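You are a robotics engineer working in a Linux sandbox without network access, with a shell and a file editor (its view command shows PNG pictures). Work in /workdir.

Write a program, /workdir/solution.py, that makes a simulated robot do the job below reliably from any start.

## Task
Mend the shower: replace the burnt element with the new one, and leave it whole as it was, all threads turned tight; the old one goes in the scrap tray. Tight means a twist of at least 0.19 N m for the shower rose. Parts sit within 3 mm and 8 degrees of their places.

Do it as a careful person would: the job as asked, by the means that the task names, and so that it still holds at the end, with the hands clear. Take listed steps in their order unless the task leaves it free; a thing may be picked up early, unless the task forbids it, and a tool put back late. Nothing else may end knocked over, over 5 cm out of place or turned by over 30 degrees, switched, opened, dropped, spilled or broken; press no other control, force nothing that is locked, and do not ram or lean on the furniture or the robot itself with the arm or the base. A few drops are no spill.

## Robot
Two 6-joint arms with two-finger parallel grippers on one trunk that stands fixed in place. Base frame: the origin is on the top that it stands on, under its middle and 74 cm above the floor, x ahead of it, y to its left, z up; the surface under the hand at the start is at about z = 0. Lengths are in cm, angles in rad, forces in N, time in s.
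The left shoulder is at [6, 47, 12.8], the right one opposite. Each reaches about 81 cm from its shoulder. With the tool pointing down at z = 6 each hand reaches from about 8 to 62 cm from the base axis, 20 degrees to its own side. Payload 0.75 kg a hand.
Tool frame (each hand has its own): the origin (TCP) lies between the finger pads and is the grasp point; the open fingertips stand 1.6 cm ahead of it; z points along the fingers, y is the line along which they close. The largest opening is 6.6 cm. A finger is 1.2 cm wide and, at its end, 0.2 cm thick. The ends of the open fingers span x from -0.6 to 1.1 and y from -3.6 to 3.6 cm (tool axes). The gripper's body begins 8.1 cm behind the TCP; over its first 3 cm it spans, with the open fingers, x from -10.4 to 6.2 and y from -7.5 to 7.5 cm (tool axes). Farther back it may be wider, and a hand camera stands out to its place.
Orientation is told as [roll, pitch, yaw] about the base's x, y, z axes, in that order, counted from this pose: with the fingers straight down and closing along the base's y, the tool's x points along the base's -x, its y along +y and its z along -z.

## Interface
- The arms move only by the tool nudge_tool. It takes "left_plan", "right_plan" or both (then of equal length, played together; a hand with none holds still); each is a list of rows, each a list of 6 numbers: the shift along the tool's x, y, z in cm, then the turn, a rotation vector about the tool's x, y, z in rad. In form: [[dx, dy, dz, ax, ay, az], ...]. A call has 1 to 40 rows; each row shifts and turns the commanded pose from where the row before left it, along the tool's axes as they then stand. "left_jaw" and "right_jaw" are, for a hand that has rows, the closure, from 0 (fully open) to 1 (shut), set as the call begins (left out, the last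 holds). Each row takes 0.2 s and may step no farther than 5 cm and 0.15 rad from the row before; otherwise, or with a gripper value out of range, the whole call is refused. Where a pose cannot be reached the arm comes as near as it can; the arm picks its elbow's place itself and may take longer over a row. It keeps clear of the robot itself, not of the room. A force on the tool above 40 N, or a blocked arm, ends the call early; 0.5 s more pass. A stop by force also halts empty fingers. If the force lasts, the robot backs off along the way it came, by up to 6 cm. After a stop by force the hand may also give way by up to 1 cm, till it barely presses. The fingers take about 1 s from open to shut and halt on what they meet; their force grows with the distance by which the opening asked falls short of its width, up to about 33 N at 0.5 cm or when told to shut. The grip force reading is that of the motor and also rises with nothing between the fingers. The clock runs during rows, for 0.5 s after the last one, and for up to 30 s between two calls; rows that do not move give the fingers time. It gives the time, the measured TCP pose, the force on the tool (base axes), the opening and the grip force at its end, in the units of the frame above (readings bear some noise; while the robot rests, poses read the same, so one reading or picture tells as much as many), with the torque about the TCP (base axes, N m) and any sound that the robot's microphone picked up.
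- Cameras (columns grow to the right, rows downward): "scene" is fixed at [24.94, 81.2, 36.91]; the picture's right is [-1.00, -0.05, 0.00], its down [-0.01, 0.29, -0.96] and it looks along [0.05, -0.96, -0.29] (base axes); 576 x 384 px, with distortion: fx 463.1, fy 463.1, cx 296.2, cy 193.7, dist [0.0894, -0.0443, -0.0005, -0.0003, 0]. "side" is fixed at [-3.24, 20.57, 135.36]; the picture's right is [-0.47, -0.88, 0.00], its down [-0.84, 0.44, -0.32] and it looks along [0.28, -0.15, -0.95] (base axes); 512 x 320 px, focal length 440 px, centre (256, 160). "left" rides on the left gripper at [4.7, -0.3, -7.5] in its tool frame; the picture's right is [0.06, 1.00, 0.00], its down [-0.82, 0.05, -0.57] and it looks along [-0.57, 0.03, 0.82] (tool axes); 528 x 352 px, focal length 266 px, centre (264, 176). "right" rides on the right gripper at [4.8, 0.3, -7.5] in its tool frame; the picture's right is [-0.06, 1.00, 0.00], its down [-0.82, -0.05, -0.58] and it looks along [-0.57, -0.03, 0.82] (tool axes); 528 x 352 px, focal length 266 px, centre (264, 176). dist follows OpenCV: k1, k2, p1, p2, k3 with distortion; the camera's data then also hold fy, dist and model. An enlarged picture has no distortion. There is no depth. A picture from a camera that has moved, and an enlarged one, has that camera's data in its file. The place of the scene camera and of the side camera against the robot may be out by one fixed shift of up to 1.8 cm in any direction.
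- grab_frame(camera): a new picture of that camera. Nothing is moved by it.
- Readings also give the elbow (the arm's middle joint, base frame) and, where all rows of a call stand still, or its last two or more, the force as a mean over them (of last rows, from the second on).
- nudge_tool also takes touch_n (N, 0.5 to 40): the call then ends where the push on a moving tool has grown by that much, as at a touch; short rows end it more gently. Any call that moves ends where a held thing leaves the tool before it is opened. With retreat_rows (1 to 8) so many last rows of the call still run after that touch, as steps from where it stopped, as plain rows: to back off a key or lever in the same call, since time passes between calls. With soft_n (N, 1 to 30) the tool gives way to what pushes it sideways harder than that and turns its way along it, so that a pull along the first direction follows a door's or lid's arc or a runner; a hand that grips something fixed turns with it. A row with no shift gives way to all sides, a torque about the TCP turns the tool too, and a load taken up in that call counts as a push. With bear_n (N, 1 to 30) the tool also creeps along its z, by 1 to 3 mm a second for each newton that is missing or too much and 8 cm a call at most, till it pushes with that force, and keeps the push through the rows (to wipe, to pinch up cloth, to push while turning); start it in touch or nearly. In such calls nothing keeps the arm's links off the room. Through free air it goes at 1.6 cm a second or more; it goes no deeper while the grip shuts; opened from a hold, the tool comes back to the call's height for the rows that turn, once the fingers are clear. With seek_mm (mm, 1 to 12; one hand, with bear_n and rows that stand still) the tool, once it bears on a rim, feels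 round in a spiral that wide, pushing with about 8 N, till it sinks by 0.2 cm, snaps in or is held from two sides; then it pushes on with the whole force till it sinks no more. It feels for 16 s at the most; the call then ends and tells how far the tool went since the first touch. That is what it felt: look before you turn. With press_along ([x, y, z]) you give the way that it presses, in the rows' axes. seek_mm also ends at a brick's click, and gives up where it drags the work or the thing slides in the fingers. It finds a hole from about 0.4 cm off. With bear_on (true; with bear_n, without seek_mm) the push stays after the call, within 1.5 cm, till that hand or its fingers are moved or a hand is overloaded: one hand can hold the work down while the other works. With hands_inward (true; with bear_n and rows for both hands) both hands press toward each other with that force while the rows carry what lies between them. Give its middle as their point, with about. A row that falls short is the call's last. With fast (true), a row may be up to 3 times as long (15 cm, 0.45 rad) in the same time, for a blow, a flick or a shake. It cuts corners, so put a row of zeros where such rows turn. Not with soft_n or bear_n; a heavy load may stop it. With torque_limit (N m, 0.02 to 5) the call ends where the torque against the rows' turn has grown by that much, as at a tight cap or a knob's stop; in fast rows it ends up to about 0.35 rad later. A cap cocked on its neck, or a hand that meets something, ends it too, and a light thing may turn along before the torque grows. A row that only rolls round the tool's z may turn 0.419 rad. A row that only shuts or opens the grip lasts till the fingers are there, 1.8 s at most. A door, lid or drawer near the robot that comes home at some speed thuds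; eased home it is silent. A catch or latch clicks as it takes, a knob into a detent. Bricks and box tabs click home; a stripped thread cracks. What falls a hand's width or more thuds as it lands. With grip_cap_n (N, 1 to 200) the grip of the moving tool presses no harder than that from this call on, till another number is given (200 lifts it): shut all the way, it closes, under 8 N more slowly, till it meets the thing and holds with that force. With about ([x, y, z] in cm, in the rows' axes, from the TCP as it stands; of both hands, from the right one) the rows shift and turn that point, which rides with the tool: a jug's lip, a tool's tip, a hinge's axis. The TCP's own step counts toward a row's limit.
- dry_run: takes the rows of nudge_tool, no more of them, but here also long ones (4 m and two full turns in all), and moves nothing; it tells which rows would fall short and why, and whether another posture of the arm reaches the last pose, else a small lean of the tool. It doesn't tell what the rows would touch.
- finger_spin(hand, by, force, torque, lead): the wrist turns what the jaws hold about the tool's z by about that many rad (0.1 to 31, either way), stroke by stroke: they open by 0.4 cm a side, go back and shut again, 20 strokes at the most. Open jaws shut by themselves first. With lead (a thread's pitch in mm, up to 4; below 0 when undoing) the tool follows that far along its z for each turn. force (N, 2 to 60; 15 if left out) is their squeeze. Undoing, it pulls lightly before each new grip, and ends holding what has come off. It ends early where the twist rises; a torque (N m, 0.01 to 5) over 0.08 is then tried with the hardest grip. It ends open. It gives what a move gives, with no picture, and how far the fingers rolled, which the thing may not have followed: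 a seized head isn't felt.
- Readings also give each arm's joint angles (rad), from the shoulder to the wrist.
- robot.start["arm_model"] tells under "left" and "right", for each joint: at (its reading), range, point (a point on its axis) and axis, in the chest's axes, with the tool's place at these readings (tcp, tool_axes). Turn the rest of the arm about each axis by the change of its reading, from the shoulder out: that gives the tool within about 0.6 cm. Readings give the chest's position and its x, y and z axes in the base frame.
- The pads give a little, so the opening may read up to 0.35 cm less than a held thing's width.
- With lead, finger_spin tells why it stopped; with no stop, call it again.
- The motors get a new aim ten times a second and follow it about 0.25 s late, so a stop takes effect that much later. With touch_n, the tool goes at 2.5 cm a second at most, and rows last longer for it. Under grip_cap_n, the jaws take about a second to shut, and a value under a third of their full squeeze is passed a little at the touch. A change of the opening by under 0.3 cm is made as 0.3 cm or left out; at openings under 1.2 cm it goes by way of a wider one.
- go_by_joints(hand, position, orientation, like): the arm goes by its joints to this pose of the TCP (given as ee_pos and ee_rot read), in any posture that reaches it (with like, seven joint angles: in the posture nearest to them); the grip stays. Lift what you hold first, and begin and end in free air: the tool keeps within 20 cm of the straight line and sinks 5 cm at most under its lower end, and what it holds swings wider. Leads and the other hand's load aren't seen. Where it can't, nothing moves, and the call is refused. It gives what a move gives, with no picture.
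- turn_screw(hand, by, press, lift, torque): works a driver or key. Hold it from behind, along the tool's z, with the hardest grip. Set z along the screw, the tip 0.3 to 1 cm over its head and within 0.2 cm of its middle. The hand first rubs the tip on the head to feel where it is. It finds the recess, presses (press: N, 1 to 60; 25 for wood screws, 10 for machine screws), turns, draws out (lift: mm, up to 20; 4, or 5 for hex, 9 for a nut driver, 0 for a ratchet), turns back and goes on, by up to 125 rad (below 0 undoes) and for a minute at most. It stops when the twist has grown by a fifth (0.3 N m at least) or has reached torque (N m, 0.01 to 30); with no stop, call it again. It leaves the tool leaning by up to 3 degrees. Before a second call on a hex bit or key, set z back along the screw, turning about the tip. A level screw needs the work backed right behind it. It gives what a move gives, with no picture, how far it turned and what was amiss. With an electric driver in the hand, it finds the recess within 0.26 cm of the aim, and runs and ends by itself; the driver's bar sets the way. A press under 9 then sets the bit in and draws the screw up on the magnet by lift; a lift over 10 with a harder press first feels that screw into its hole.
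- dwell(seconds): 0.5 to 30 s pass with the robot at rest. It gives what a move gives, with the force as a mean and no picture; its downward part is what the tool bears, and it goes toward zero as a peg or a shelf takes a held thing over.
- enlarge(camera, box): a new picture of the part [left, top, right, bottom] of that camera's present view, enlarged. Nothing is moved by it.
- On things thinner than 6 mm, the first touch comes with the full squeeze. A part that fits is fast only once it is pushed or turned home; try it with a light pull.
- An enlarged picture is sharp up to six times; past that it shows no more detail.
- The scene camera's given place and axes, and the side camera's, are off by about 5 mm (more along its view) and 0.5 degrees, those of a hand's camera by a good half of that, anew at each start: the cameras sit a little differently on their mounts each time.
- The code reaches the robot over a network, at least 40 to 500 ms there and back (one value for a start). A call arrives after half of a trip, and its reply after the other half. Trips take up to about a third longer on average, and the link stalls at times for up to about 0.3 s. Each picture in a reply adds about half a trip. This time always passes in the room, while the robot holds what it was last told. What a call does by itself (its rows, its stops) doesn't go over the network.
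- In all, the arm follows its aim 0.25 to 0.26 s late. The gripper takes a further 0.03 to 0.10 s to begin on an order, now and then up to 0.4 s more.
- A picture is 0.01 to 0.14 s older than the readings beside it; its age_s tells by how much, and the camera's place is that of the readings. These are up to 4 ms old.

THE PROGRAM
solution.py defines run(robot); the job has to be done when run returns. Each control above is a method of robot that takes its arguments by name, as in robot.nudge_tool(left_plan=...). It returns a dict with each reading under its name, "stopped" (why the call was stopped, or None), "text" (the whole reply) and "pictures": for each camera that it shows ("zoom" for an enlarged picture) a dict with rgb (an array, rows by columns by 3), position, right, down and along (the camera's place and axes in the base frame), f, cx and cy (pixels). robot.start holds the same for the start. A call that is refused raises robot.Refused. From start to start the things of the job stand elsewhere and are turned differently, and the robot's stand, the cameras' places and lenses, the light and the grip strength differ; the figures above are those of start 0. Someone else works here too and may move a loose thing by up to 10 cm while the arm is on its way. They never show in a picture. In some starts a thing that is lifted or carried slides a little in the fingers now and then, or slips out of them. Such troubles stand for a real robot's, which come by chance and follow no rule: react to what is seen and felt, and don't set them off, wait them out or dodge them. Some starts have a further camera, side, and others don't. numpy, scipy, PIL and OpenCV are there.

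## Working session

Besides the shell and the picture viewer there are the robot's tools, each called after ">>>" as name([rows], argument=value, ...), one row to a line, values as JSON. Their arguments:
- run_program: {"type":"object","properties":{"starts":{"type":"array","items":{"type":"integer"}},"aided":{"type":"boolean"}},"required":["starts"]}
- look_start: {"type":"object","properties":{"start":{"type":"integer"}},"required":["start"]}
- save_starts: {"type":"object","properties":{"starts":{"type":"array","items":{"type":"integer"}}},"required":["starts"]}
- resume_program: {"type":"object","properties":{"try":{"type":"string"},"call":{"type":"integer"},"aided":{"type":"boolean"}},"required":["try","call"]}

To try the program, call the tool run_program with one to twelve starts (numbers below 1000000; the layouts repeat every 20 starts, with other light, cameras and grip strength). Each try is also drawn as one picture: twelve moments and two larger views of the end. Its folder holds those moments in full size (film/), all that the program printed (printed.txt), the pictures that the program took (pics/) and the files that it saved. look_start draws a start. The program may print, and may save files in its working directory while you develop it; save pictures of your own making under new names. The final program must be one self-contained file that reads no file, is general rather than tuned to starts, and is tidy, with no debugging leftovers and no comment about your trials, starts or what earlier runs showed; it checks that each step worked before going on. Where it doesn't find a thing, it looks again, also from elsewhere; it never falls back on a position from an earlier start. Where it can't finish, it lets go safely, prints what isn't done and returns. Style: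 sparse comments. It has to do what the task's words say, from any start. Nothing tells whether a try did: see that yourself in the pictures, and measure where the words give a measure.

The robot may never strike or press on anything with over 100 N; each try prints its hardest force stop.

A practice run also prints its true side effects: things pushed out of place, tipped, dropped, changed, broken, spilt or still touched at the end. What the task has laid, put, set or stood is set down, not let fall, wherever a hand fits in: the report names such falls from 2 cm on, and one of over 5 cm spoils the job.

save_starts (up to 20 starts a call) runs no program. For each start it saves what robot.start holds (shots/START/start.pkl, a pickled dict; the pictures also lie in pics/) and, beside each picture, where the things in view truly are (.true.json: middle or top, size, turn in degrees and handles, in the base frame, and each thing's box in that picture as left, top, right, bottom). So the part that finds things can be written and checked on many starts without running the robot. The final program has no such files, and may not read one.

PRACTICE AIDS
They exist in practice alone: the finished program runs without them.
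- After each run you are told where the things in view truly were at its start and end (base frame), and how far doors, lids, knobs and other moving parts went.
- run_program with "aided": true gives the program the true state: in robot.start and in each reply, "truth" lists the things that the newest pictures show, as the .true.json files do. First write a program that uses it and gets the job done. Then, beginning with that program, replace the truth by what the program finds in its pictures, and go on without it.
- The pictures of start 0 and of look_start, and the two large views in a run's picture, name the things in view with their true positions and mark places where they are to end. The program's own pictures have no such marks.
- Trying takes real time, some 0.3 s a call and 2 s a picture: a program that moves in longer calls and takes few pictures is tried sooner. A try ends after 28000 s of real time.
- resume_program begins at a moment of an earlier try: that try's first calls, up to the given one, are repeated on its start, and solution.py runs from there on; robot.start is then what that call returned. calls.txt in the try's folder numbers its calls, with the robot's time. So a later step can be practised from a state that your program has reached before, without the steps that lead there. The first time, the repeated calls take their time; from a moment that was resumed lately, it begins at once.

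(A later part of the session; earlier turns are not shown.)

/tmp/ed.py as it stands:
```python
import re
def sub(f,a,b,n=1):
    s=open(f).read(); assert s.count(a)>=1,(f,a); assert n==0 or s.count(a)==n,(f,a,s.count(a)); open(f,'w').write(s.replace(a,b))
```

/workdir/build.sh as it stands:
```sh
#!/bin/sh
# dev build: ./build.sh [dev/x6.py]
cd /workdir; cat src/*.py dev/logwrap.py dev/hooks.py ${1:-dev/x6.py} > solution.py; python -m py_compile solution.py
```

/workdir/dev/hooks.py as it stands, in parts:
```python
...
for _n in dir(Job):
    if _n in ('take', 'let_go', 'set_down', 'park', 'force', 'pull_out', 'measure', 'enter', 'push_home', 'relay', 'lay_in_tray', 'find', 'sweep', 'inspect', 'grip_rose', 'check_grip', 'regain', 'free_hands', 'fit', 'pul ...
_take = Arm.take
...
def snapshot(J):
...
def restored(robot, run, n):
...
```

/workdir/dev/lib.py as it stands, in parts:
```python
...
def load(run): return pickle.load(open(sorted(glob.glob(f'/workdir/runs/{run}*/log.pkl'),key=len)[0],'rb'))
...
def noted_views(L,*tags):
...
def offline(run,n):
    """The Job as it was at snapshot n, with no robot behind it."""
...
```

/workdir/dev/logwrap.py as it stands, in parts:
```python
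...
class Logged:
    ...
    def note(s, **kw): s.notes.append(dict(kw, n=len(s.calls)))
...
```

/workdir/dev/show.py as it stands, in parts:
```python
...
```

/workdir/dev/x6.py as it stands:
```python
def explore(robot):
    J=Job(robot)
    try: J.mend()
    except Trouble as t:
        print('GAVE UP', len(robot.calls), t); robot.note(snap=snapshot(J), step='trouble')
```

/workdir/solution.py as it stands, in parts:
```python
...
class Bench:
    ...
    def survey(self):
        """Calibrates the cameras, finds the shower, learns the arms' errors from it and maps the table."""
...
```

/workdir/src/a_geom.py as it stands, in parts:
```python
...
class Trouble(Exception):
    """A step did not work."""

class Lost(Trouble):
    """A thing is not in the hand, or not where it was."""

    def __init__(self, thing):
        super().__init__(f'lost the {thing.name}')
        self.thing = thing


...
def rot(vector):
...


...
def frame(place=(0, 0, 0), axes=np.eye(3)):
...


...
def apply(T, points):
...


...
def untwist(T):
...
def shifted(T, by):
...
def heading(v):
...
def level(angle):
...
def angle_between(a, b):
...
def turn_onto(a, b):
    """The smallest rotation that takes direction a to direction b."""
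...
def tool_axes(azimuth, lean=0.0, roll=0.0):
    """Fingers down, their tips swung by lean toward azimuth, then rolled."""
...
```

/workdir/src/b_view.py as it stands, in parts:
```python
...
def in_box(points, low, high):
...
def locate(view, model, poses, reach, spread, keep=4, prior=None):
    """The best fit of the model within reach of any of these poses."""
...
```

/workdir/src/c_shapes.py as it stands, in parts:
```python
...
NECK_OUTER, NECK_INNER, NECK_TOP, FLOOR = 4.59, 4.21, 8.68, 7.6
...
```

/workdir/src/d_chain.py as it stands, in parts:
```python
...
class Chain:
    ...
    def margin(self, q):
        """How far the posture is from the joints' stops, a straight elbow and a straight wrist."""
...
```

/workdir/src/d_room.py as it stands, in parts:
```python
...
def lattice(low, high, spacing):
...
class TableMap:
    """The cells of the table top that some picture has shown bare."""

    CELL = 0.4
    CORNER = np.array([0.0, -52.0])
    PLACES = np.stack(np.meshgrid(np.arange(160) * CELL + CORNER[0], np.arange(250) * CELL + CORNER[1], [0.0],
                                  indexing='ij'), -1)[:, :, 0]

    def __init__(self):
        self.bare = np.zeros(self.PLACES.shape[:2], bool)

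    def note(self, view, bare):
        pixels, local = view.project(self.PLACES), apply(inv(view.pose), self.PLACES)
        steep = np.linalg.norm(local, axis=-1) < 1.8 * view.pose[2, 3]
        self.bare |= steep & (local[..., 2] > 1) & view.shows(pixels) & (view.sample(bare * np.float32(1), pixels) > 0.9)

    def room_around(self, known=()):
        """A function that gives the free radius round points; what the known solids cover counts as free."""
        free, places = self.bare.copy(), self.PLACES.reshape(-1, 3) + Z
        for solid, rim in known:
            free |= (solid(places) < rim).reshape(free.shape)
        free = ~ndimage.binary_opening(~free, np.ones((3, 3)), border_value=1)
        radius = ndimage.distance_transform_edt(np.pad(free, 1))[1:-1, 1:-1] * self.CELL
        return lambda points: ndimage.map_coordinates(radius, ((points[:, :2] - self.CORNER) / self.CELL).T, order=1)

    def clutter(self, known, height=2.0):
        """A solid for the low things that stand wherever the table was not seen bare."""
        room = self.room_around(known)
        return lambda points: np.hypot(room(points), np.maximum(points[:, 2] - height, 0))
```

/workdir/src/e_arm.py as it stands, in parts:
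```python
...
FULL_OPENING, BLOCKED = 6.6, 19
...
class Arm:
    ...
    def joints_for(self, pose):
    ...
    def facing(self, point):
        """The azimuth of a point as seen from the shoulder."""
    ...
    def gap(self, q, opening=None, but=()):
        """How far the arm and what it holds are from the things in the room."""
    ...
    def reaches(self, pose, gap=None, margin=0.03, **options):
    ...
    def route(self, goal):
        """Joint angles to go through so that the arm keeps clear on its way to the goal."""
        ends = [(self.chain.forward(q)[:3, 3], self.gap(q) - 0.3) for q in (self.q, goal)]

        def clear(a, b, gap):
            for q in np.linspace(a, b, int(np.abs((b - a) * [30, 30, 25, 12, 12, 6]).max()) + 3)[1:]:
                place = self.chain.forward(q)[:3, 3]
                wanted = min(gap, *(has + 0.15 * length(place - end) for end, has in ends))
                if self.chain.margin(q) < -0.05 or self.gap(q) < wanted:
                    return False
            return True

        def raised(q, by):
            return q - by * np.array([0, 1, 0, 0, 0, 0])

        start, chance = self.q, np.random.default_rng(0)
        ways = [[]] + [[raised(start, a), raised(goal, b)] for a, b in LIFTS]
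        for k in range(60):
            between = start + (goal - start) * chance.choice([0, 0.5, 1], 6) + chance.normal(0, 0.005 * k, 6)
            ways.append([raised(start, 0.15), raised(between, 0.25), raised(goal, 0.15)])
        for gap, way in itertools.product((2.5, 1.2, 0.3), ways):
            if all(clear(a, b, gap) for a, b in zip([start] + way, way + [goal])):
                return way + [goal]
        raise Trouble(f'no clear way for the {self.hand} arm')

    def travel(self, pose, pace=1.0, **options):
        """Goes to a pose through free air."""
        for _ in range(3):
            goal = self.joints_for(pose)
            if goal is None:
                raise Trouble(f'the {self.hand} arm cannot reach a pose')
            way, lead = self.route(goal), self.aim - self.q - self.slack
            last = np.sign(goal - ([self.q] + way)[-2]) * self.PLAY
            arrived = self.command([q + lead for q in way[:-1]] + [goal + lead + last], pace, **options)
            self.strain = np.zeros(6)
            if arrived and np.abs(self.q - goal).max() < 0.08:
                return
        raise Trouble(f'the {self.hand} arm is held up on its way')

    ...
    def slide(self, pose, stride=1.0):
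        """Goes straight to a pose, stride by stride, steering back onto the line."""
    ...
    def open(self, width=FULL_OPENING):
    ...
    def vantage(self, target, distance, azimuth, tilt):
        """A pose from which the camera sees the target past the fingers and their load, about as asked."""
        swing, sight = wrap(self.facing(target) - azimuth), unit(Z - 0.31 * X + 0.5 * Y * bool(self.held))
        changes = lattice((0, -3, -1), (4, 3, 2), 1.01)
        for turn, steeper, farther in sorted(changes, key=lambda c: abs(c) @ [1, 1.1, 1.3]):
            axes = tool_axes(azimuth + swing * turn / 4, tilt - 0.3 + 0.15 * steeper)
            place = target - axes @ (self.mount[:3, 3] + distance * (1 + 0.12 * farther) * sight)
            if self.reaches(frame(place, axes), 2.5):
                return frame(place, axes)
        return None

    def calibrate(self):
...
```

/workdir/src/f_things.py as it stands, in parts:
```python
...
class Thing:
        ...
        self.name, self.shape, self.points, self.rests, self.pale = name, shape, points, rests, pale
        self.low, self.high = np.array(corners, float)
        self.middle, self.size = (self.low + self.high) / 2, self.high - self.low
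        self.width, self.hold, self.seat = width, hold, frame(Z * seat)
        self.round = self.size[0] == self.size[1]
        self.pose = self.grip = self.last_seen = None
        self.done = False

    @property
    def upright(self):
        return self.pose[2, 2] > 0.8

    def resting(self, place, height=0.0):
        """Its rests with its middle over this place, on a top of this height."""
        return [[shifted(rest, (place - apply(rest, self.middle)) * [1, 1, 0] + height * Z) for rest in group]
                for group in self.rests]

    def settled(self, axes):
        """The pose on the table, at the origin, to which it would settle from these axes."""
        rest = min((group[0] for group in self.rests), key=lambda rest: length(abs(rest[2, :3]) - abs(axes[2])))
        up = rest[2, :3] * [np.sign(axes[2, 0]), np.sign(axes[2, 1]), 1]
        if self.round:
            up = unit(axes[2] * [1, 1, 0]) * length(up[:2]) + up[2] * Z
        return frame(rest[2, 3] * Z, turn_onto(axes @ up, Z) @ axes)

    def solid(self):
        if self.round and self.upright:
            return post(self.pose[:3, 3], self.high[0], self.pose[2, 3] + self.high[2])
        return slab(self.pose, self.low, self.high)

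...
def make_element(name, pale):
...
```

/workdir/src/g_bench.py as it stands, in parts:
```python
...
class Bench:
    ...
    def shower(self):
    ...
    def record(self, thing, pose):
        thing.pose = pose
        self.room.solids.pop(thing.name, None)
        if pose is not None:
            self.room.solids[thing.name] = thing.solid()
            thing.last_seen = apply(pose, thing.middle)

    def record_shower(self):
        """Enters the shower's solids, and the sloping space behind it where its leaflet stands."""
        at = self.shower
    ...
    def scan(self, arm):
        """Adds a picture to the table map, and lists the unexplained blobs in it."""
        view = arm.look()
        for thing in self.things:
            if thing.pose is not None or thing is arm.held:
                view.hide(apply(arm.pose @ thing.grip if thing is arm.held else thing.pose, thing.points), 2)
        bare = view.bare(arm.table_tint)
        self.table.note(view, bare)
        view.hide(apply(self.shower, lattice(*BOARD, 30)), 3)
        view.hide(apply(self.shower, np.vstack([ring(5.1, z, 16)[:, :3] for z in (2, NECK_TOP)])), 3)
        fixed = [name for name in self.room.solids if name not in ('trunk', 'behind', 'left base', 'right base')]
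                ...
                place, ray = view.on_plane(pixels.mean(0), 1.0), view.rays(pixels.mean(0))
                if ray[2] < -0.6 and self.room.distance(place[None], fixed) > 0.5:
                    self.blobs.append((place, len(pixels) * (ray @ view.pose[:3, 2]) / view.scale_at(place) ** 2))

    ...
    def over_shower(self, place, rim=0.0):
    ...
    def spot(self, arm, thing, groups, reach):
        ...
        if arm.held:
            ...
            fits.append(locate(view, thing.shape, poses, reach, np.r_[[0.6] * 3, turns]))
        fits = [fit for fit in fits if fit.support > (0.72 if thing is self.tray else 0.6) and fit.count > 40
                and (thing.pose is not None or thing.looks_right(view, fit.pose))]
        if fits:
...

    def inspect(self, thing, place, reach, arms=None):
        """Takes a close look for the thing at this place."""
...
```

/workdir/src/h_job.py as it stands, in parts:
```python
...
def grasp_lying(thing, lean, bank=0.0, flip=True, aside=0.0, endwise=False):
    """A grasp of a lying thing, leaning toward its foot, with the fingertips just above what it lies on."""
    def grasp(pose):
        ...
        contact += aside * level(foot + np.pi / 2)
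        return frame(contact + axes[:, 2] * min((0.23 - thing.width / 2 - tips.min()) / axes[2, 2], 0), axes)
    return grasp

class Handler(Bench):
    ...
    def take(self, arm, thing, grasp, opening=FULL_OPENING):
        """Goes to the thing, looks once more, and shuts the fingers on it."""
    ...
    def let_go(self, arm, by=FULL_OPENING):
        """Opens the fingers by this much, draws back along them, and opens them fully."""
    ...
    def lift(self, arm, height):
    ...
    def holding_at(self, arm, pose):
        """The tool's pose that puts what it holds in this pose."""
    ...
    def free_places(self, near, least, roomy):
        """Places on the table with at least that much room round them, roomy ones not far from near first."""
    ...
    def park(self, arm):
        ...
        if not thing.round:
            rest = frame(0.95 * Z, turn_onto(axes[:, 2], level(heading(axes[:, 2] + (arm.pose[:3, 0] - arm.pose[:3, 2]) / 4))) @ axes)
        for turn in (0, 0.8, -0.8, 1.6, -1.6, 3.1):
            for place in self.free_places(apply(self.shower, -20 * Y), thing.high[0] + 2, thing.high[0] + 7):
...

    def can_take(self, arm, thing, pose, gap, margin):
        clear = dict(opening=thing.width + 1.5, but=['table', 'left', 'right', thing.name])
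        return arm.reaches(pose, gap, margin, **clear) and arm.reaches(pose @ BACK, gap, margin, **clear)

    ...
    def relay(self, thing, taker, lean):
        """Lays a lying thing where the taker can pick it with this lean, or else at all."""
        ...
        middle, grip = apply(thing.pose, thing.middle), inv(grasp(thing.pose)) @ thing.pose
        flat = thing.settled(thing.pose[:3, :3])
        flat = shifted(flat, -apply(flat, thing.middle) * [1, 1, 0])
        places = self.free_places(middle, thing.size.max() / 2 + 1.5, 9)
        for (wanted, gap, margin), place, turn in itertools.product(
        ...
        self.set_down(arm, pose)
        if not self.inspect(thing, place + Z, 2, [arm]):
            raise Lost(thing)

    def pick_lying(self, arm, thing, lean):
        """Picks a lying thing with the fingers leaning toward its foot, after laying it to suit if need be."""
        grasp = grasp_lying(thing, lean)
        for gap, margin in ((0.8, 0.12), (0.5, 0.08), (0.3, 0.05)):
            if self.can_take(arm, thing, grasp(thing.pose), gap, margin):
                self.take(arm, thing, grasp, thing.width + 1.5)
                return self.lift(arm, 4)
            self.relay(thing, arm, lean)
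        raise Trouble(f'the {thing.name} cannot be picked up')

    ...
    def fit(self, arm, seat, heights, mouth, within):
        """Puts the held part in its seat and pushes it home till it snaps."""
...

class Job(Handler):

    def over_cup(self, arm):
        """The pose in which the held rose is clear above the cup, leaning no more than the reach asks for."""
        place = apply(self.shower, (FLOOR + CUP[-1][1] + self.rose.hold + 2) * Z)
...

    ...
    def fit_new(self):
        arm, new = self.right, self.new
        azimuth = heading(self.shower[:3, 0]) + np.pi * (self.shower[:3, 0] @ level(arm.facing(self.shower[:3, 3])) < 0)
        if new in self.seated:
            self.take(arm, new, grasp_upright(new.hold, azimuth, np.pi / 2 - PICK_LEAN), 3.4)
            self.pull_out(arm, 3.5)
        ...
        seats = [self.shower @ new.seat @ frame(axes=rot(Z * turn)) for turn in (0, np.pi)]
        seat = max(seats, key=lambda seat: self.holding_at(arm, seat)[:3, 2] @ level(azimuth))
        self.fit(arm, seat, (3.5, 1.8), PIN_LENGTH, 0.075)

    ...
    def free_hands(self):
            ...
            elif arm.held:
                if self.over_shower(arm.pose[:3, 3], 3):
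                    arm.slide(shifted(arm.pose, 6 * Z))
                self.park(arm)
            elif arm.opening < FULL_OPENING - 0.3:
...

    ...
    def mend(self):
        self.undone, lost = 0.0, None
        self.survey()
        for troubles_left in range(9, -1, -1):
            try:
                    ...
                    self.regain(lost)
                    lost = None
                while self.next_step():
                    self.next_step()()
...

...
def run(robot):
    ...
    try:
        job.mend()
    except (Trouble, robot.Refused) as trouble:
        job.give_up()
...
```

```bash
cd /workdir && python - <<'E'
exec(open('/tmp/ed.py').read())
s=open('src/f_things.py').read(); a=s.index('    def settled'); b=s.index('    def solid(self)')
s=s[:a]+'''    def laid(self, axes):
        """The pose nearest to these axes in which it lies on the table, its middle over the origin."""
        rest = min((rest for group in self.resting(np.zeros(3)) for rest in group if rest[2, 2] < 0.5),
                   key=lambda rest: angle_between(rest[:3, 2], axes[:, 2]) + abs(abs(rest[2, 1]) - abs(axes[2, 1])))
        return frame(rest[:3, 3], turn_onto(axes[:, 2], rest[:3, 2]) @ axes)

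'''+s[b:]
open('src/f_things.py','w').write(s)
sub('src/h_job.py',"""        flat = thing.settled(thing.pose[:3, :3])
        flat = shifted(flat, -apply(flat, thing.middle) * [1, 1, 0])
""","""        flat = thing.laid(thing.pose[:3, :3])
""")
sub('src/h_job.py',"""            rest = frame(0.95 * Z, turn_onto(axes[:, 2], level(heading(axes[:, 2] + (arm.pose[:3, 0] - arm.pose[:3, 2]) / 4))) @ axes)
""","""            toward = heading(axes[:, 2] + (arm.pose[:3, 0] - arm.pose[:3, 2]) / 4)
            rest = thing.laid(turn_onto(axes[:, 2], level(toward)) @ axes)
""")
sub('src/h_job.py',"""        azimuth = heading(self.shower[:3, 0]) + np.pi * (self.shower[:3, 0] @ level(arm.facing(self.shower[:3, 3])) < 0)
        if new in self.seated:
""","""        ahead = level(arm.facing(self.shower[:3, 3]))
        if new in self.seated:
            azimuth = heading(self.shower[:3, 0] * (self.shower[:3, 0] @ ahead))
""")
sub('src/h_job.py',"self.holding_at(arm, seat)[:3, 2] @ level(azimuth))","self.holding_at(arm, seat)[:3, 2] @ ahead)")
# vantage
sub('src/e_arm.py',"""        changes = lattice((0, -3, -1), (4, 3, 2), 1.01)
        for turn, steeper, farther in sorted(changes, key=lambda c: abs(c) @ [1, 1.1, 1.3]):
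            axes = tool_axes(azimuth + swing * turn / 4, tilt - 0.3 + 0.15 * steeper)
            place = target - axes @ (self.mount[:3, 3] + distance * (1 + 0.12 * farther) * sight)
            if self.reaches(frame(place, axes), 2.5):
                return frame(place, axes)
        return None
""","""        changes = sorted(lattice((0, -3, -1), (4, 3, 2), 1.01), key=lambda change: abs(change) @ [1, 1.1, 1.3])
        for elbow, (turn, steeper, farther) in itertools.product((0.85, 0.65), changes):
            axes = tool_axes(azimuth + swing * turn / 4, tilt - 0.3 + 0.15 * steeper)
            pose = frame(target - axes @ (self.mount[:3, 3] + distance * (1 + 0.12 * farther) * sight), axes)
            if self.reaches(pose, 2.5) and self.joints_for(pose)[2] > elbow:
                return pose
        return None
""")
sub('src/g_bench.py',"""        if pose is not None:
            arm.travel(pose)
        return pose is not None
""","""        if pose is not None:
            with contextlib.suppress(Blocked):
                arm.travel(pose)
                return True
        return False
""")
sub('src/a_geom.py','''class Lost(Trouble):''','''class Blocked(Trouble):
    """An arm does not get to a pose."""


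class Lost(Trouble):''')
sub('src/e_arm.py',"raise Trouble(f'no clear way","raise Blocked(f'no clear way")
sub('src/e_arm.py',"raise Trouble(f'the {self.hand} arm cannot","raise Blocked(f'the {self.hand} arm cannot")
sub('src/e_arm.py',"raise Trouble(f'the {self.hand} arm is held","raise Blocked(f'the {self.hand} arm is held")
sub('src/g_bench.py',"                if ray[2] < -0.6 and self.room","                if ray[2] < -0.6 and in_box(place, *TableMap.BOUNDS) and self.room")
sub('src/d_room.py',"""    CELL = 0.4
    CORNER = np.array([0.0, -52.0])
    PLACES = np.stack(np.meshgrid(np.arange(160) * CELL + CORNER[0], np.arange(250) * CELL + CORNER[1], [0.0],
                                  indexing='ij'), -1)[:, :, 0]
""","""    CELL, BOUNDS = 0.4, np.array([[0.0, -52, 0], [64, 48, 5]])
    PLACES = BOUNDS[0] + CELL * np.indices((160, 250, 1))[..., 0].transpose(1, 2, 0)
""")
sub('src/d_room.py',"((points[:, :2] - self.CORNER) / self.CELL).T","(points - self.BOUNDS[0]).T[:2] / self.CELL")
sub('src/g_bench.py',"""        fits = [fit for fit in fits if fit.support > (0.72 if thing is self.tray else 0.6) and fit.count > 40
""","""        enough = 0.72 if thing is self.tray else 0.6 if thing.pose is None else 0.55
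        fits = [fit for fit in fits if fit.support > enough and fit.count > 40
""")
E
cat dev/x7.py; grep -n "fit_new\|> find" runs/030_start110/trace.txt | head -5; python - <<'E'
exec(open('/workdir/dev/lib.py').read())
print(TableMap.PLACES.shape,TableMap.PLACES[3,5])
L=load('030_start110'); new=make_element('n',True)
for v in noted_views(L,'spot'):
    if v.n['n'] in (223,225,279,281):
        for poses in new.resting(np.array([13.8,-1.2,1])):
            upward=abs(poses[0][2,:3]); turns=0.02+0.15*upward+0.15*Z
            f=locate(v,new.shape,poses,2,np.r_[[.6]*3,turns]); print(v.n['n'],round(f.support,2),f.count,f.pose[:3,3],f.pose[2,:3])
E
```

```text
def explore(robot):
    J=restored(robot,'025',174); a=J.right; m=apply(J.shower,8.5*Z)
    for swing,tilt,d in [(0,.3,22),(.7,.6,20),(-.7,.6,20),(0,.7,14),(0,1.0,14),(.6,1.0,14),(-.6,1.1,15),(0,.4,13),(1.0,.8,14),(-1,.5,14),(0,1.2,24)]:
        if J.visit(a,m,d,a.facing(m)+swing,tilt):
            J.see_shower(a); J.see_shower(a,a.look(apply(J.shower,ring(4.8,NECK_TOP,16)[:,:3]),4))
    m=apply(J.cup.pose,3*Z)
    for swing,tilt,d in [(0,.3,18),(.7,.7,16),(-.7,.9,16),(0,1.1,16)]:
        if J.visit(a,m,d,a.facing(m)+swing,tilt): J.spot(a,J.cup,[J.cup.pose],1)
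48:133 > find scrap tray
74:180 > fit_new
75:180 > find new element
115:239 > fit_new
116:239 > find new element
(160, 250, 3) [  1.2 -50.    0. ]
223 0.81 98 [13.866 -1.733  1.333] [-0.012 -0.997 -0.071]
223 0.43 109 [13.763 -1.127  1.167] [ 0.998 -0.055  0.001]
225 0.8 104 [13.963 -1.777  1.484] [-0.009 -0.997 -0.083]
225 0.36 106 [14.037 -2.419  0.579] [ 1.    -0.004 -0.002]
279 0.88 102 [13.875 -1.728  1.359] [-0.01  -0.997 -0.077]
279 0.65 104 [13.915 -1.576  0.946] [ 0.908  0.419 -0.001]
281 0.85 102 [13.95  -1.748  1.408] [ 0.007 -0.997 -0.078]
281 0.35 107 [14.073 -0.788  0.771] [ 0.999  0.039 -0.002]
```

```bash
cd /workdir && python - <<'E'
exec(open('/tmp/ed.py').read())
sub('src/h_job.py',"""        self.undone, lost = 0.0, None
        self.survey()
        for troubles_left""","""        lost = None
        for troubles_left""")
sub('src/h_job.py',"""class Job(Handler):

""","""class Job(Handler):
    undone = 0.0  # the turns by which the rose is unscrewed

""")
sub('src/h_job.py',"""        job.mend()
""","""        job.survey()
        job.mend()
""")
sub('dev/x6.py',"try: J.mend()","try: J.survey(); J.mend()")
open('dev/x8.py','w').write('''def explore(robot):
    J=restored(robot,RUN,N)
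    try: J.mend()
    except Trouble as t:
        print('GAVE UP', len(robot.calls), t); robot.note(snap=snapshot(J), step='trouble')
''')
open('res.sh','w').write('''#!/bin/sh
# resume build: ./res.sh RUN N [dev/x8.py]
cd /workdir; (cat src/*.py dev/logwrap.py dev/hooks.py; echo "RUN,N='$1',$2"; cat ${3:-dev/x8.py}) > solution.py; python -m py_compile solution.py
''')
E
chmod +x res.sh; ./res.sh 030_start110 180
```

```text
(no output)
```

>>> resume_program(try="030_start110", call=180, aided=true)

```text
start 110: the program ran to its end; ended at 578 s after 272 calls; force stops 0; side effects: shower element is still touched; picture: runs/031_start110/film.png
truly, at the start (base frame, cm): new element middle [16.1, -8.9, 1.0], turned 127.0 degrees; shower rose middle [31.5, -10.0, 11.1], turned -90.0 degrees; shower scrap top [31.5, 23.0, 0.4], turned -90.0 degrees; slotted block middle [30.0, 7.0, 0.8], turned -90.0 degrees; shower leaflet middle [56.6, -14.6, 13.3], turned -98.0 degrees; scrap tray middle [31.5, 23.0, 1.5], turned -90.0 degrees
truly, at the end (base frame, cm): new element middle [27.9, -11.8, 59.6], turned 85.0 degrees; heating cup middle [18.0, -24.6, 3.2], turned -93.0 degrees; shower rose middle [31.3, -30.6, 3.6], turned -86.0 degrees; burnt element middle [32.3, 23.5, 1.4], turned -138.0 degrees; shower scrap top [31.5, 23.0, 0.4], turned -90.0 degrees; scrap tray middle [31.5, 23.0, 1.5], turned -90.0 degrees; slotted block middle [30.0, 7.0, 0.8], turned -90.0 degrees
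trouble: the new element does not go into its seat 391
trouble: no room to set the new element down 398
trouble: no room to set the new element down 405
trouble: no room to set the new element down 412
trouble: no room to set the new element down 418
trouble: no room to set the new element down 425
trouble: no room to set the new element down 432
trouble: no room to set the new element down 439
trouble: no room to set the new element down 446
trouble: no room to set the new element down 452
GAVE UP 452 no room to set the new element down
real 343 s
```

```bash
cd /workdir && sed -n 1,75p runs/031_start110/trace.txt | cut -c1-200
```

```text
180 > free_hands
180 > fit_new
180 > find new element
180 > inspect new element  
183 spot new element sup 0.08 n 107 at [19.51 -9.65  2.23] off 
183 spot new element sup 0.05 n 107 at [17.34 -9.23  1.67] off 
185 spot new element sup 0.07 n 106 at [15.78 -8.23  2.26] off 
185 spot new element sup 0.08 n 106 at [14.91 -7.97  2.17] off 
185 < inspect 0.0 
185 > inspect new element  
188 spot new element sup 0.48 n 89 at [29.94  8.65  0.91] off 
188 spot new element sup 0.47 n 107 at [30.91 11.51  1.41] off 
190 spot new element sup 0.42 n 86 at [29.9   8.58  2.98] off 
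190 spot new element sup 0.36 n 106 at [30.74 11.46  1.44] off 
190 < inspect 0.0 
190 > inspect new element  
193 spot new element sup 0.37 n 87 at [ 48.12 -34.25   1.99] off 
193 spot new element sup 0.32 n 114 at [ 45.2  -29.83   0.9 ] off 
195 spot new element sup 0.32 n 108 at [ 44.55 -34.09   1.88] off 
195 spot new element sup 0.23 n 107 at [ 44.56 -32.13   1.33] off 
195 < inspect 0.0 
195 > inspect new element  
198 spot new element sup 0.59 n 91 at [33.47 22.44  1.01] off 
198 spot new element sup 0.44 n 107 at [32.76 23.12  0.92] off 
200 spot new element sup 0.64 n 102 at [36.   24.17  0.87] off 
200 spot new element sup 0.40 n 110 at [33.18 22.97  0.14] off 
200 < inspect 0.0 
200 > inspect new element  
202 spot new element sup 0.43 n 107 at [29.89  6.04  1.32] off 
202 spot new element sup 0.43 n 107 at [30.87  6.35  1.53] off 
204 spot new element sup 0.41 n 110 at [29.39  6.9   2.18] off 
204 spot new element sup 0.41 n 107 at [30.62  7.05  1.97] off 
204 < inspect 0.0 
204 > sweep 
221 > inspect new element  
223 spot new element sup 0.84 n 103 at [13.87 -1.7   1.39] off 
223 spot new element sup 0.49 n 106 at [13.95 -1.75  1.06] off 
224 < inspect 1.0 
224 > pick_lying right new element 
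224 > take right new element  
226 spot new element sup 0.70 n 91 at [13.94 -1.7   1.36] off [ 0.073  0.004 -0.031  0.046  0.012 -0.009]
241 > check_grip right
242 check_grip new element sup 0.59 n 83 at [13.8  -1.68  5.3 ] off [-0.046  0.061 -0.031 -0.01   0.01  -0.018]
242 check_grip new element sup 0.70 n 91 at [13.9  -1.66  6.46] off 
242 < check_grip 1.0 [ 2.134  0.072  2.39   1.538 -1.591 -0.882]
242 > fit right    
242 > enter right    
245 > measure right 
245 > check_grip right
246 check_grip new element sup 0.69 n 83 at [31.1  -9.98 12.46] off [ 0.016  0.046 -0.049 -0.025  0.002 -0.021]
246 < check_grip 1.0 [ 2.155  0.059  2.455  1.539 -1.56  -0.908]
247 see_shower  sup 1.00 n 37 at [ 31.09 -10.12  -0.05] off [-0.075 -0.089 -0.05   0.001 -0.    -0.   ]
247 < measure [-0.079  0.04   3.66  -0.022 -0.    -0.02 ] 
249 > measure right 
249 > check_grip right
250 check_grip new element sup 0.67 n 85 at [30.98 -9.99 10.41] off [-0.004  0.027  0.01   0.001  0.002  0.016]
250 < check_grip 1.0 [ 2.133  0.063  2.475  1.525 -1.57  -0.897]
251 see_shower  sup 0.92 n 120 at [ 31.06 -10.24  -0.01] off [-0.108 -0.206 -0.013 -0.007 -0.001 -0.   ]
251 < measure [-0.073  0.159  1.639  0.004  0.015  0.018] 
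255 > measure right 
255 > check_grip right
256 check_grip new element sup 0.67 n 87 at [31.09 -9.96  9.93] off [-0.062 -0.021  0.002  0.006  0.012  0.088]
256 < check_grip 1.0 [ 2.142  0.125  2.452  1.451 -1.619 -0.833]
257 see_shower  sup 0.84 n 126 at [ 31.15 -10.09  -0.01] off [-0.019 -0.051 -0.013 -0.003 -0.002 -0.   ]
257 < measure [-0.054  0.094  1.167  0.015  0.018  0.09 ] 
262 > measure right 
262 > check_grip right
263 check_grip new element sup 0.60 n 87 at [ 31.21 -10.     9.79] off [-0.01  -0.033 -0.021 -0.023  0.007  0.012]
263 check_grip new element sup 0.56 n 87 at [31.26 -9.54  9.92] off 
263 < check_grip 1.0 [ 2.176  0.131  2.432  1.426 -1.606 -0.836]
264 see_shower  sup 0.80 n 128 at [ 31.18 -10.07   0.01] off [ 0.009 -0.032  0.013 -0.002  0.    -0.001]
264 < measure [ 0.028  0.036  1.004 -0.021  0.011  0.009] 
266 > measure right 
266 > check_grip right
267 check_grip new element sup 0.62 n 87 at [31.27 -9.89  9.58] off [ 0.007  0.006  0.003 -0.001 -0.002 -0.012]
```

```bash
cd /workdir && python dev/show.py 031_start110 226 275 3 440; grep "< measure" runs/031_start110/trace.txt | cut -c1-200
```

```text
247 < measure [-0.079  0.04   3.66  -0.022 -0.    -0.02 ] 
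251 < measure [-0.073  0.159  1.639  0.004  0.015  0.018] 
257 < measure [-0.054  0.094  1.167  0.015  0.018  0.09 ] 
264 < measure [ 0.028  0.036  1.004 -0.021  0.011  0.009] 
268 < measure [ 0.104  0.16   0.809  0.012 -0.002 -0.017] 
278 < measure [ 0.057  0.054  1.1    0.014 -0.008  0.002] 
280 < measure [ 0.127  0.055  1.149  0.031 -0.013  0.001] 
287 < measure [ 0.043 -0.073  0.993 -0.029 -0.004 -0.032] 
291 < measure [ 0.06  -0.907  0.747 -0.237 -0.009 -0.136] 
299 < measure [0.058 0.192 1.229 0.026 0.021 0.015] 
306 < measure [-0.018  0.03   1.024  0.001 -0.005  0.003] 
310 < measure [ 0.118  0.141  0.887  0.015 -0.003 -0.009] 
318 < measure [ 0.026  0.069  1.077 -0.001 -0.001 -0.005] 
322 < measure [ 0.172  0.164  0.891  0.019  0.    -0.01 ] 
327 < measure [ 0.029  0.037  1.038 -0.005  0.001  0.002] 
331 < measure [ 0.182  0.062  0.891  0.011 -0.005 -0.005] 
336 < measure [ 0.033  0.054  1.055  0.    -0.001 -0.004] 
340 < measure [ 0.045  0.105  0.891  0.01  -0.003 -0.016] 
346 < measure [ 0.038  0.024  1.027  0.    -0.003 -0.007] 
350 < measure [ 0.084  0.241  0.9    0.024 -0.001 -0.048] 
359 < measure [ 0.096 -0.014  1.032 -0.006 -0.006 -0.007] 
364 < measure [-0.02   0.04   0.982 -0.002 -0.003 -0.001] 
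368 < measure [ 0.098  0.098  0.905  0.016  0.004 -0.004] 
374 < measure [-0.062 -0.003  1.125  0.001 -0.001  0.002] 
378 < measure [-0.104  0.191  0.817  0.013 -0.001 -0.001] 
386 < measure [ 0.039 -0.004  1.144  0.002 -0.004  0.002] 
390 < measure [-0.096  0.16   0.818  0.01   0.003  0.004] 
```

View /workdir/pics/m.png

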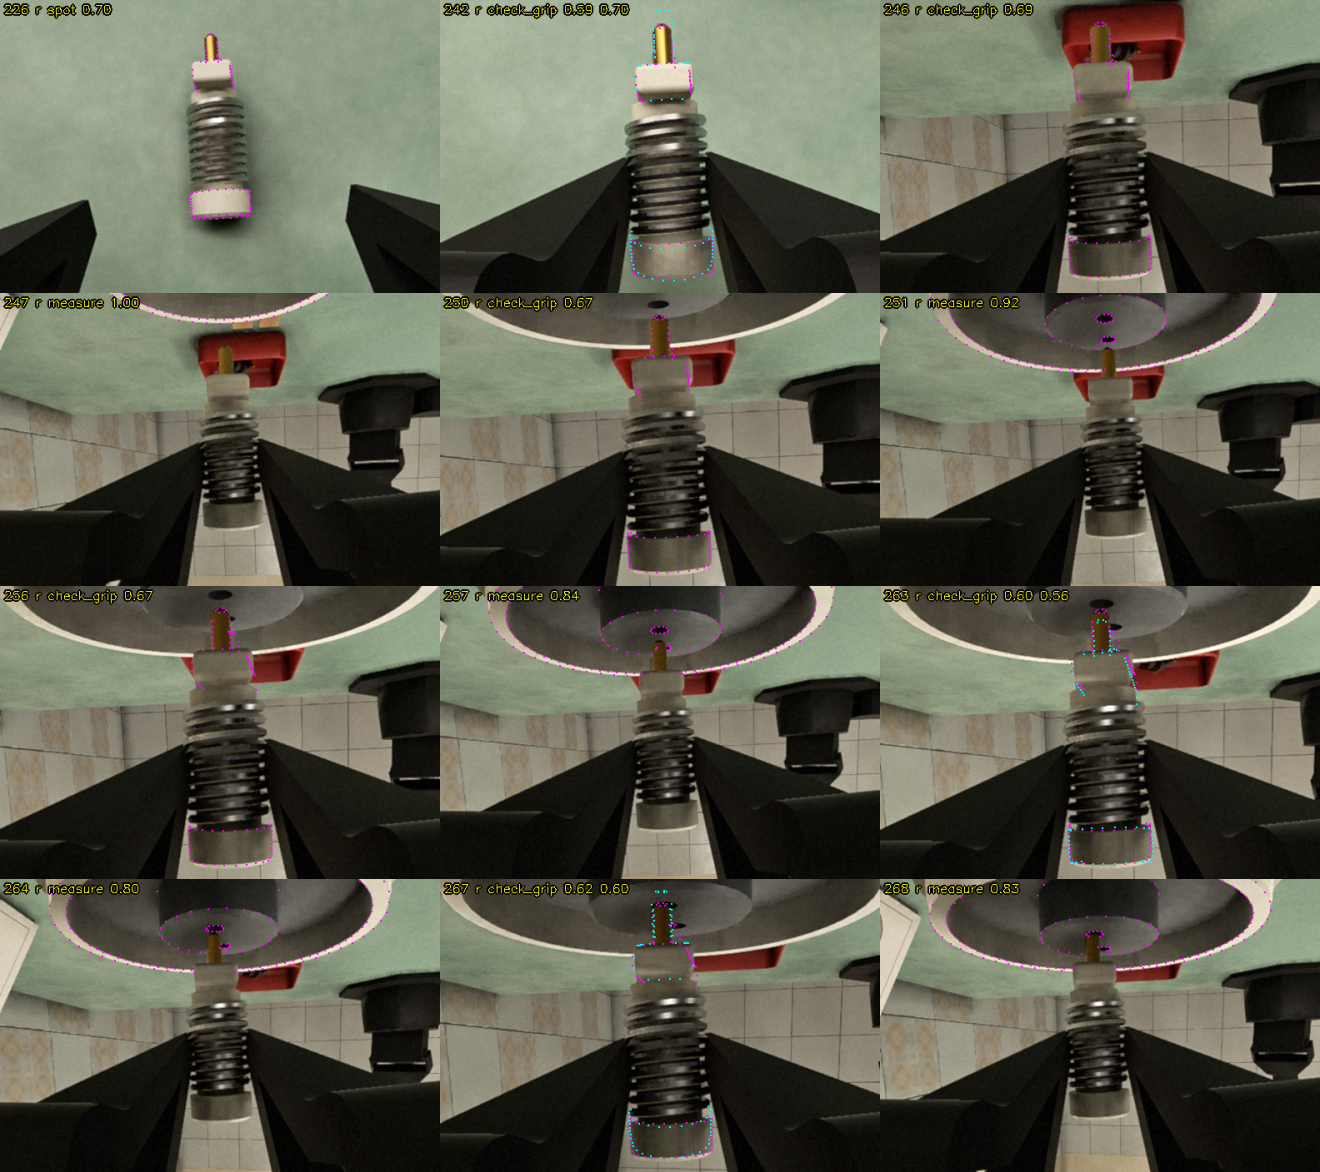

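```bash
cd /workdir && grep -n "> park" runs/031_start110/trace.txt | head -2; python - <<'E'
exec(open('/workdir/dev/lib.py').read())
L=load('031_start110'); n=[x['n'] for x in L['notes'] if x.get('step')=='park' and x['n']>380][0]
J=offline('031_start110',n); arm=J.right; thing=arm.held
print(n,arm.pose[:3,3],untwist(thing.grip))
axes=(arm.pose@thing.grip)[:3,:3]; toward = heading(axes[:, 2] + (arm.pose[:3, 0] - arm.pose[:3, 2]) / 4)
rest = thing.laid(turn_onto(axes[:, 2], level(toward)) @ axes); print(toward,rest,J.holding_at(arm,rest),sep='\n')
P=J.free_places(apply(J.shower, -20 * Y), thing.high[0] + 2, thing.high[0] + 7); print(len(P),P[:5])
for turn in (0, 0.8, -0.8, 1.6, -1.6, 3.1):
  out=[]
  for place in P[:6]:
    q=arm.joints_for(J.holding_at(arm,frame(place,rot(Z*turn))@rest)); out.append(None if q is None else (round(arm.chain.margin(q),2),round(arm.gap(q,but=['table']),1)))
  print(turn,out)
E
```

```text
217:398 > park right
219:405 > park right
398 [ 31.16  -11.097  18.643] [ 2.338  0.096  1.844  1.453 -1.327 -1.103]
-1.483851864550984
[[ 0.984  0.081  0.156 -0.279]
 [ 0.162 -0.068 -0.985  1.762]
 [-0.069  0.994 -0.08   1.33 ]
 [ 0.     0.     0.     1.   ]]
[[-0.127 -0.992 -0.017  0.144]
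 [ 0.978 -0.128  0.163 -0.813]
 [-0.164  0.004  0.986 -0.105]
 [ 0.     0.     0.     1.   ]]
216 [array([ 38.6  , -40.167,   0.   ]), array([ 38.6  , -42.111,   0.   ]), array([ 36.7  , -40.167,   0.   ]), array([ 38.6  , -22.667,   0.   ]), array([ 38.6  , -38.222,   0.   ])]
0 [(np.float64(-0.72), np.float64(-8.0)), (np.float64(-0.73), np.float64(-8.0)), (np.float64(-0.74), np.float64(-6.7)), (np.float64(-0.53), np.float64(-7.6)), (np.float64(-0.72), np.float64(-8.0)), (np.float64(-0.69), np.float64(-1.4))]
0.8 [(np.float64(-0.77), np.float64(-9.4)), (np.float64(-0.78), np.float64(-9.5)), (np.float64(-0.79), np.float64(-8.6)), (np.float64(-0.54), np.float64(-9.8)), (np.float64(-0.76), np.float64(-9.4)), (np.float64(-0.67), np.float64(-1.3))]
-0.8 [(np.float64(-0.75), np.float64(-5.8)), (np.float64(-0.76), np.float64(-5.8)), (np.float64(-0.79), np.float64(-4.5)), (np.float64(-0.54), np.float64(-7.8)), (np.float64(-0.75), np.float64(-5.8)), (np.float64(-0.7), np.float64(-0.0))]
1.6 [(np.float64(-0.84), np.float64(-10.4)), (np.float64(-0.86), np.float64(-10.2)), (np.float64(-0.9), np.float64(-8.9)), (np.float64(-0.56), np.float64(-10.7)), (np.float64(-0.83), np.float64(-10.7)), (np.float64(-0.69), np.float64(-4.3))]
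-1.6 [(np.float64(-0.79), np.float64(-4.8)), (np.float64(-0.81), np.float64(-4.8)), (np.float64(-0.85), np.float64(-3.4)), (np.float64(-0.54), np.float64(-6.3)), (np.float64(-0.78), np.float64(-4.8)), (np.float64(-0.67), np.float64(-2.1))]
3.1 [(np.float64(-0.73), np.float64(-7.3)), (np.float64(-0.74), np.float64(-7.3)), (np.float64(-0.75), np.float64(-5.9)), (np.float64(-0.55), np.float64(-6.9)), (np.float64(-0.73), np.float64(-7.2)), (np.float64(-0.74), np.float64(0.0))]
```

```bash
cd /workdir && python - <<'E'
exec(open('/tmp/ed.py').read())
sub('src/h_job.py',"""            toward = heading(axes[:, 2] + (arm.pose[:3, 0] - arm.pose[:3, 2]) / 4)
            rest = thing.laid(turn_onto(axes[:, 2], level(toward)) @ axes)
""","""            rest = thing.laid(turn_onto(axes[:, 2], level(heading(axes[:, 2] + arm.pose[:3, 2] / 4))) @ axes)
""")
sub('src/h_job.py',"""                if self.over_shower(arm.pose[:3, 3], 3):
                    arm.slide(shifted(arm.pose, 6 * Z))
""","""                load = apply(arm.pose @ arm.held.grip, arm.held.points)
                top = max([NECK_TOP] + [part.seat[2, 3] + part.high[2] for part in self.seated])
                if self.over_shower(load.mean(0), 3):
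                    arm.slide(shifted(arm.pose, max(top + 2 - load[:, 2].min(), 0) * Z))
""")
sub('src/f_things.py',"""    def resting(self""","""    @property
    def on_edge(self):
        \"\"\"Whether an element lies with one pin above the other.\"\"\"
        return not self.round and abs(self.pose[2, 1]) > 0.7

    def resting(self""")
sub('src/h_job.py',"""        return frame(contact + axes[:, 2] * min((0.23 - thing.width / 2 - tips.min()) / axes[2, 2], 0), axes)
""","""        height = thing.width / 2 + 0.2 * thing.on_edge
        return frame(contact + axes[:, 2] * min((0.23 - height - tips.min()) / axes[2, 2], 0), axes)
""")
sub('src/h_job.py',"""    def pick_lying(self, arm, thing, lean):
        \"\"\"Picks a lying thing with the fingers leaning toward its foot, after laying it to suit if need be.\"\"\"
        grasp = grasp_lying(thing, lean)
        for gap, margin in ((0.8, 0.12), (0.5, 0.08), (0.3, 0.05)):
            if self.can_take(arm, thing, grasp(thing.pose), gap, margin):
                self.take(arm, thing, grasp, thing.width + 1.5)
                return self.lift(arm, 4)
            self.relay(thing, arm, lean)
""","""    def tip_flat(self, thing):
        \"\"\"Takes an element by its ends and rolls it off the edge of its foot, if there is room for that.\"\"\"
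        for arm, sense, flip in itertools.product((self.right, self.left), (1, -1), (0, 1)):
            first, last = (grasp_lying(thing, sense * lean, 0, flip, endwise=True) for lean in (-0.35, 0.5))
            if all(self.can_take(arm, thing, grasp(thing.pose), 0.8, 0.1, FULL_OPENING) for grasp in (first, last)):
                rolled = shifted(last(thing.pose), 0.3 * Z)
                self.take(arm, thing, first)
                arm.slide(shifted(arm.pose, 0.8 * Z))
                arm.slide(shifted(rolled, 0.5 * Z), 2)
                arm.slide(rolled)
                self.let_go(arm)
                return self.confirm(thing, arm)
        return False

    def pick_lying(self, arm, thing, lean):
        \"\"\"Picks a lying thing with the fingers leaning toward its foot, after laying it to suit if need be.\"\"\"
        grasp = grasp_lying(thing, lean)
        for gap, margin in ((0.8, 0.12), (0.8, 0.12), (0.5, 0.08), (0.3, 0.05), (0.3, 0.05)):
            if thing is self.new and thing.on_edge:
                if self.tip_flat(thing):
                    continue
            elif self.can_take(arm, thing, grasp(thing.pose), gap, margin):
                self.take(arm, thing, grasp, thing.width + 1.5)
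                return self.lift(arm, 4)
            self.relay(thing, arm, lean)
""")
sub('src/h_job.py',"""        if not self.inspect(thing, place + Z, 2, [arm]):
            raise Lost(thing)
""","""        self.confirm(thing, arm)

    def confirm(self, thing, arm):
        \"\"\"Looks how a thing has come to rest where it was let go.\"\"\"
        if not self.inspect(thing, thing.last_seen, 2, [arm]):
            raise Lost(thing)
        return True
""")
sub('src/h_job.py',"""    def can_take(self, arm, thing, pose, gap, margin):
        clear = dict(opening=thing.width + 1.5, but""","""    def can_take(self, arm, thing, pose, gap, margin, opening=None):
        clear = dict(opening=opening or thing.width + 1.5, but""")
E
grep -n "> pick_lying" runs/031_start110/trace.txt; sed -i "s/'start_thread', 'check_tray'/'tip_flat', 'start_thread', 'check_tray'/" dev/hooks.py; ./res.sh 031_start110 224
```

```text
39:224 > pick_lying right new element 
```

>>> resume_program(try="031_start110", call=224, aided=true)

```text
start 110: the program ran to its end; ended at 746 s after 278 calls; force stops 0; side effects: none; picture: runs/032_start110/film.png
truly, at the start (base frame, cm): new element middle [16.1, -8.9, 1.0], turned 127.0 degrees; shower rose middle [31.5, -10.0, 11.1], turned -90.0 degrees; shower scrap top [31.5, 23.0, 0.4], turned -90.0 degrees; slotted block middle [30.0, 7.0, 0.8], turned -90.0 degrees; shower leaflet middle [56.6, -14.6, 13.3], turned -98.0 degrees; scrap tray middle [31.5, 23.0, 1.5], turned -90.0 degrees
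truly, at the end (base frame, cm): new element middle [31.5, -10.0, 10.5], turned 90.0 degrees; heating cup middle [31.5, -10.0, 10.7], turned -95.0 degrees; shower rose middle [31.5, -10.0, 11.1], turned 89.0 degrees; burnt element middle [32.3, 23.5, 1.4], turned -138.0 degrees; shower scrap top [31.5, 23.0, 0.4], turned -90.0 degrees; scrap tray middle [31.5, 23.0, 1.5], turned -90.0 degrees; slotted block middle [30.0, 7.0, 0.8], turned -90.0 degrees; shower leaflet middle [56.6, -14.6, 13.3], turned -98.0 degrees
rose off [-0.019  0.001  0.074  0.011 -0.007  0.   ] 0.864406779661017 0.7960526315789473
real 391 s
```

```bash
cd /workdir
sed -n 1,60p runs/032_start110/trace.txt | cut -c1-170; python dev/show.py 032_start110 225 275 3 400
```

```text
224 > free_hands
224 > fit_new
224 > pick_lying right new element 
224 > tip_flat new element
224 > take right new element 
226 spot new element sup 0.78 n 103 at [14.02 -2.02  1.5 ] off [ 0.151 -0.312  0.104  0.005  0.01   0.013]
244 > let_go right
250 > inspect new element   
252 spot new element sup 0.59 n 103 at [14.2  -1.89  1.53] off 
252 spot new element sup 0.94 n 107 at [14.35 -2.26  0.99] off 
253 < inspect 1.0 
253 > relay new element right 
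253 > take right new element  
255 spot new element sup 0.84 n 106 at [14.47 -2.33  1.05] off [ 0.122 -0.073  0.058  0.068  0.019 -0.   ]
271 > set_down right 
276 > let_go right 
282 > inspect new element   
284 spot new element sup 0.52 n 106 at [ 15.03 -12.65   1.41] off 
284 spot new element sup 0.94 n 106 at [ 15.69 -12.71   0.95] off 
285 < inspect 1.0 
285 > take right new element  
287 spot new element sup 0.81 n 106 at [ 15.7  -12.69   1.01] off [ 0.01   0.021  0.057  0.021  0.02  -0.003]
299 > check_grip right
300 check_grip new element sup 0.77 n 96 at [ 15.8  -12.69   5.35] off [-0.     0.002 -0.025 -0.008  0.024 -0.001]
300 < check_grip 1.0 [ 2.112 -0.001  2.458  2.669 -0.31  -1.408]
300 > fit right    
300 > enter right    
302 > measure right 
302 > check_grip right
303 check_grip new element sup 0.72 n 97 at [ 31.26 -10.05  11.91] off [ 0.072 -0.016 -0.034  0.002  0.008 -0.015]
303 < check_grip 1.0 [ 2.098  0.     2.538  2.67  -0.289 -1.423]
304 see_shower  sup 0.88 n 81 at [ 31.16 -10.13   0.13] off [-0.008 -0.095  0.132 -0.001  0.008  0.002]
304 < measure [ 0.03   0.07   3.005  0.002  0.006 -0.022] 
306 > measure right 
306 > check_grip right
307 check_grip new element sup 0.76 n 97 at [31.31 -9.93 10.33] off [ 0.112 -0.029 -0.037 -0.004 -0.02  -0.03 ]
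307 < check_grip 1.0 [ 2.064 -0.005  2.655  2.702 -0.251 -1.405]
308 see_shower  sup 0.81 n 123 at [ 31.07 -10.06  -0.04] off [-0.095 -0.021 -0.036  0.     0.01  -0.001]
308 < measure [ 0.139  0.114  1.579 -0.01  -0.019 -0.02 ] 
312 > measure right 
312 > check_grip right
313 check_grip new element sup 0.71 n 98 at [ 31.23 -10.03   9.74] off [ 0.003 -0.001 -0.001 -0.001 -0.001 -0.006]
313 < check_grip 1.0 [ 2.063 -0.006  2.658  2.706 -0.244 -1.405]
314 see_shower  sup 0.77 n 123 at [ 31.1  -10.     0.03] off [-0.068  0.03   0.03  -0.     0.006 -0.   ]
314 < measure [ 0.063 -0.024  0.942 -0.001 -0.    -0.003] 
316 > measure right 
316 > check_grip right
317 check_grip new element sup 0.73 n 99 at [31.33 -9.96  9.51] off [ 0.018 -0.005  0.001 -0.    -0.002 -0.013]
317 < check_grip 1.0 [ 2.051 -0.008  2.673  2.715 -0.227 -1.405]
318 see_shower  sup 0.79 n 124 at [ 31.14 -10.02  -0.03] off [-0.03   0.015 -0.032  0.     0.005  0.001]
318 < measure [ 0.15   0.066  0.751 -0.001 -0.004 -0.008] 
324 > measure right 
324 > check_grip right
325 check_grip new element sup 0.72 n 98 at [31.2  -9.9   9.84] off [-0.02   0.006 -0.001  0.     0.004  0.015]
325 < check_grip 1.0 [ 2.064 -0.005  2.656  2.705 -0.247 -1.407]
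326 see_shower  sup 0.82 n 123 at [ 31.15 -10.06   0.05] off [-0.023 -0.02   0.053 -0.     0.003 -0.   ]
326 < measure [0.019 0.153 1.033 0.007 0.005 0.018] 
328 > measure right 
328 > check_grip right
329 check_grip new element sup 0.71 n 98 at [31.17 -9.92  9.82] off [ 0.003 -0.001 -0.001  0.    -0.    -0.006]
```

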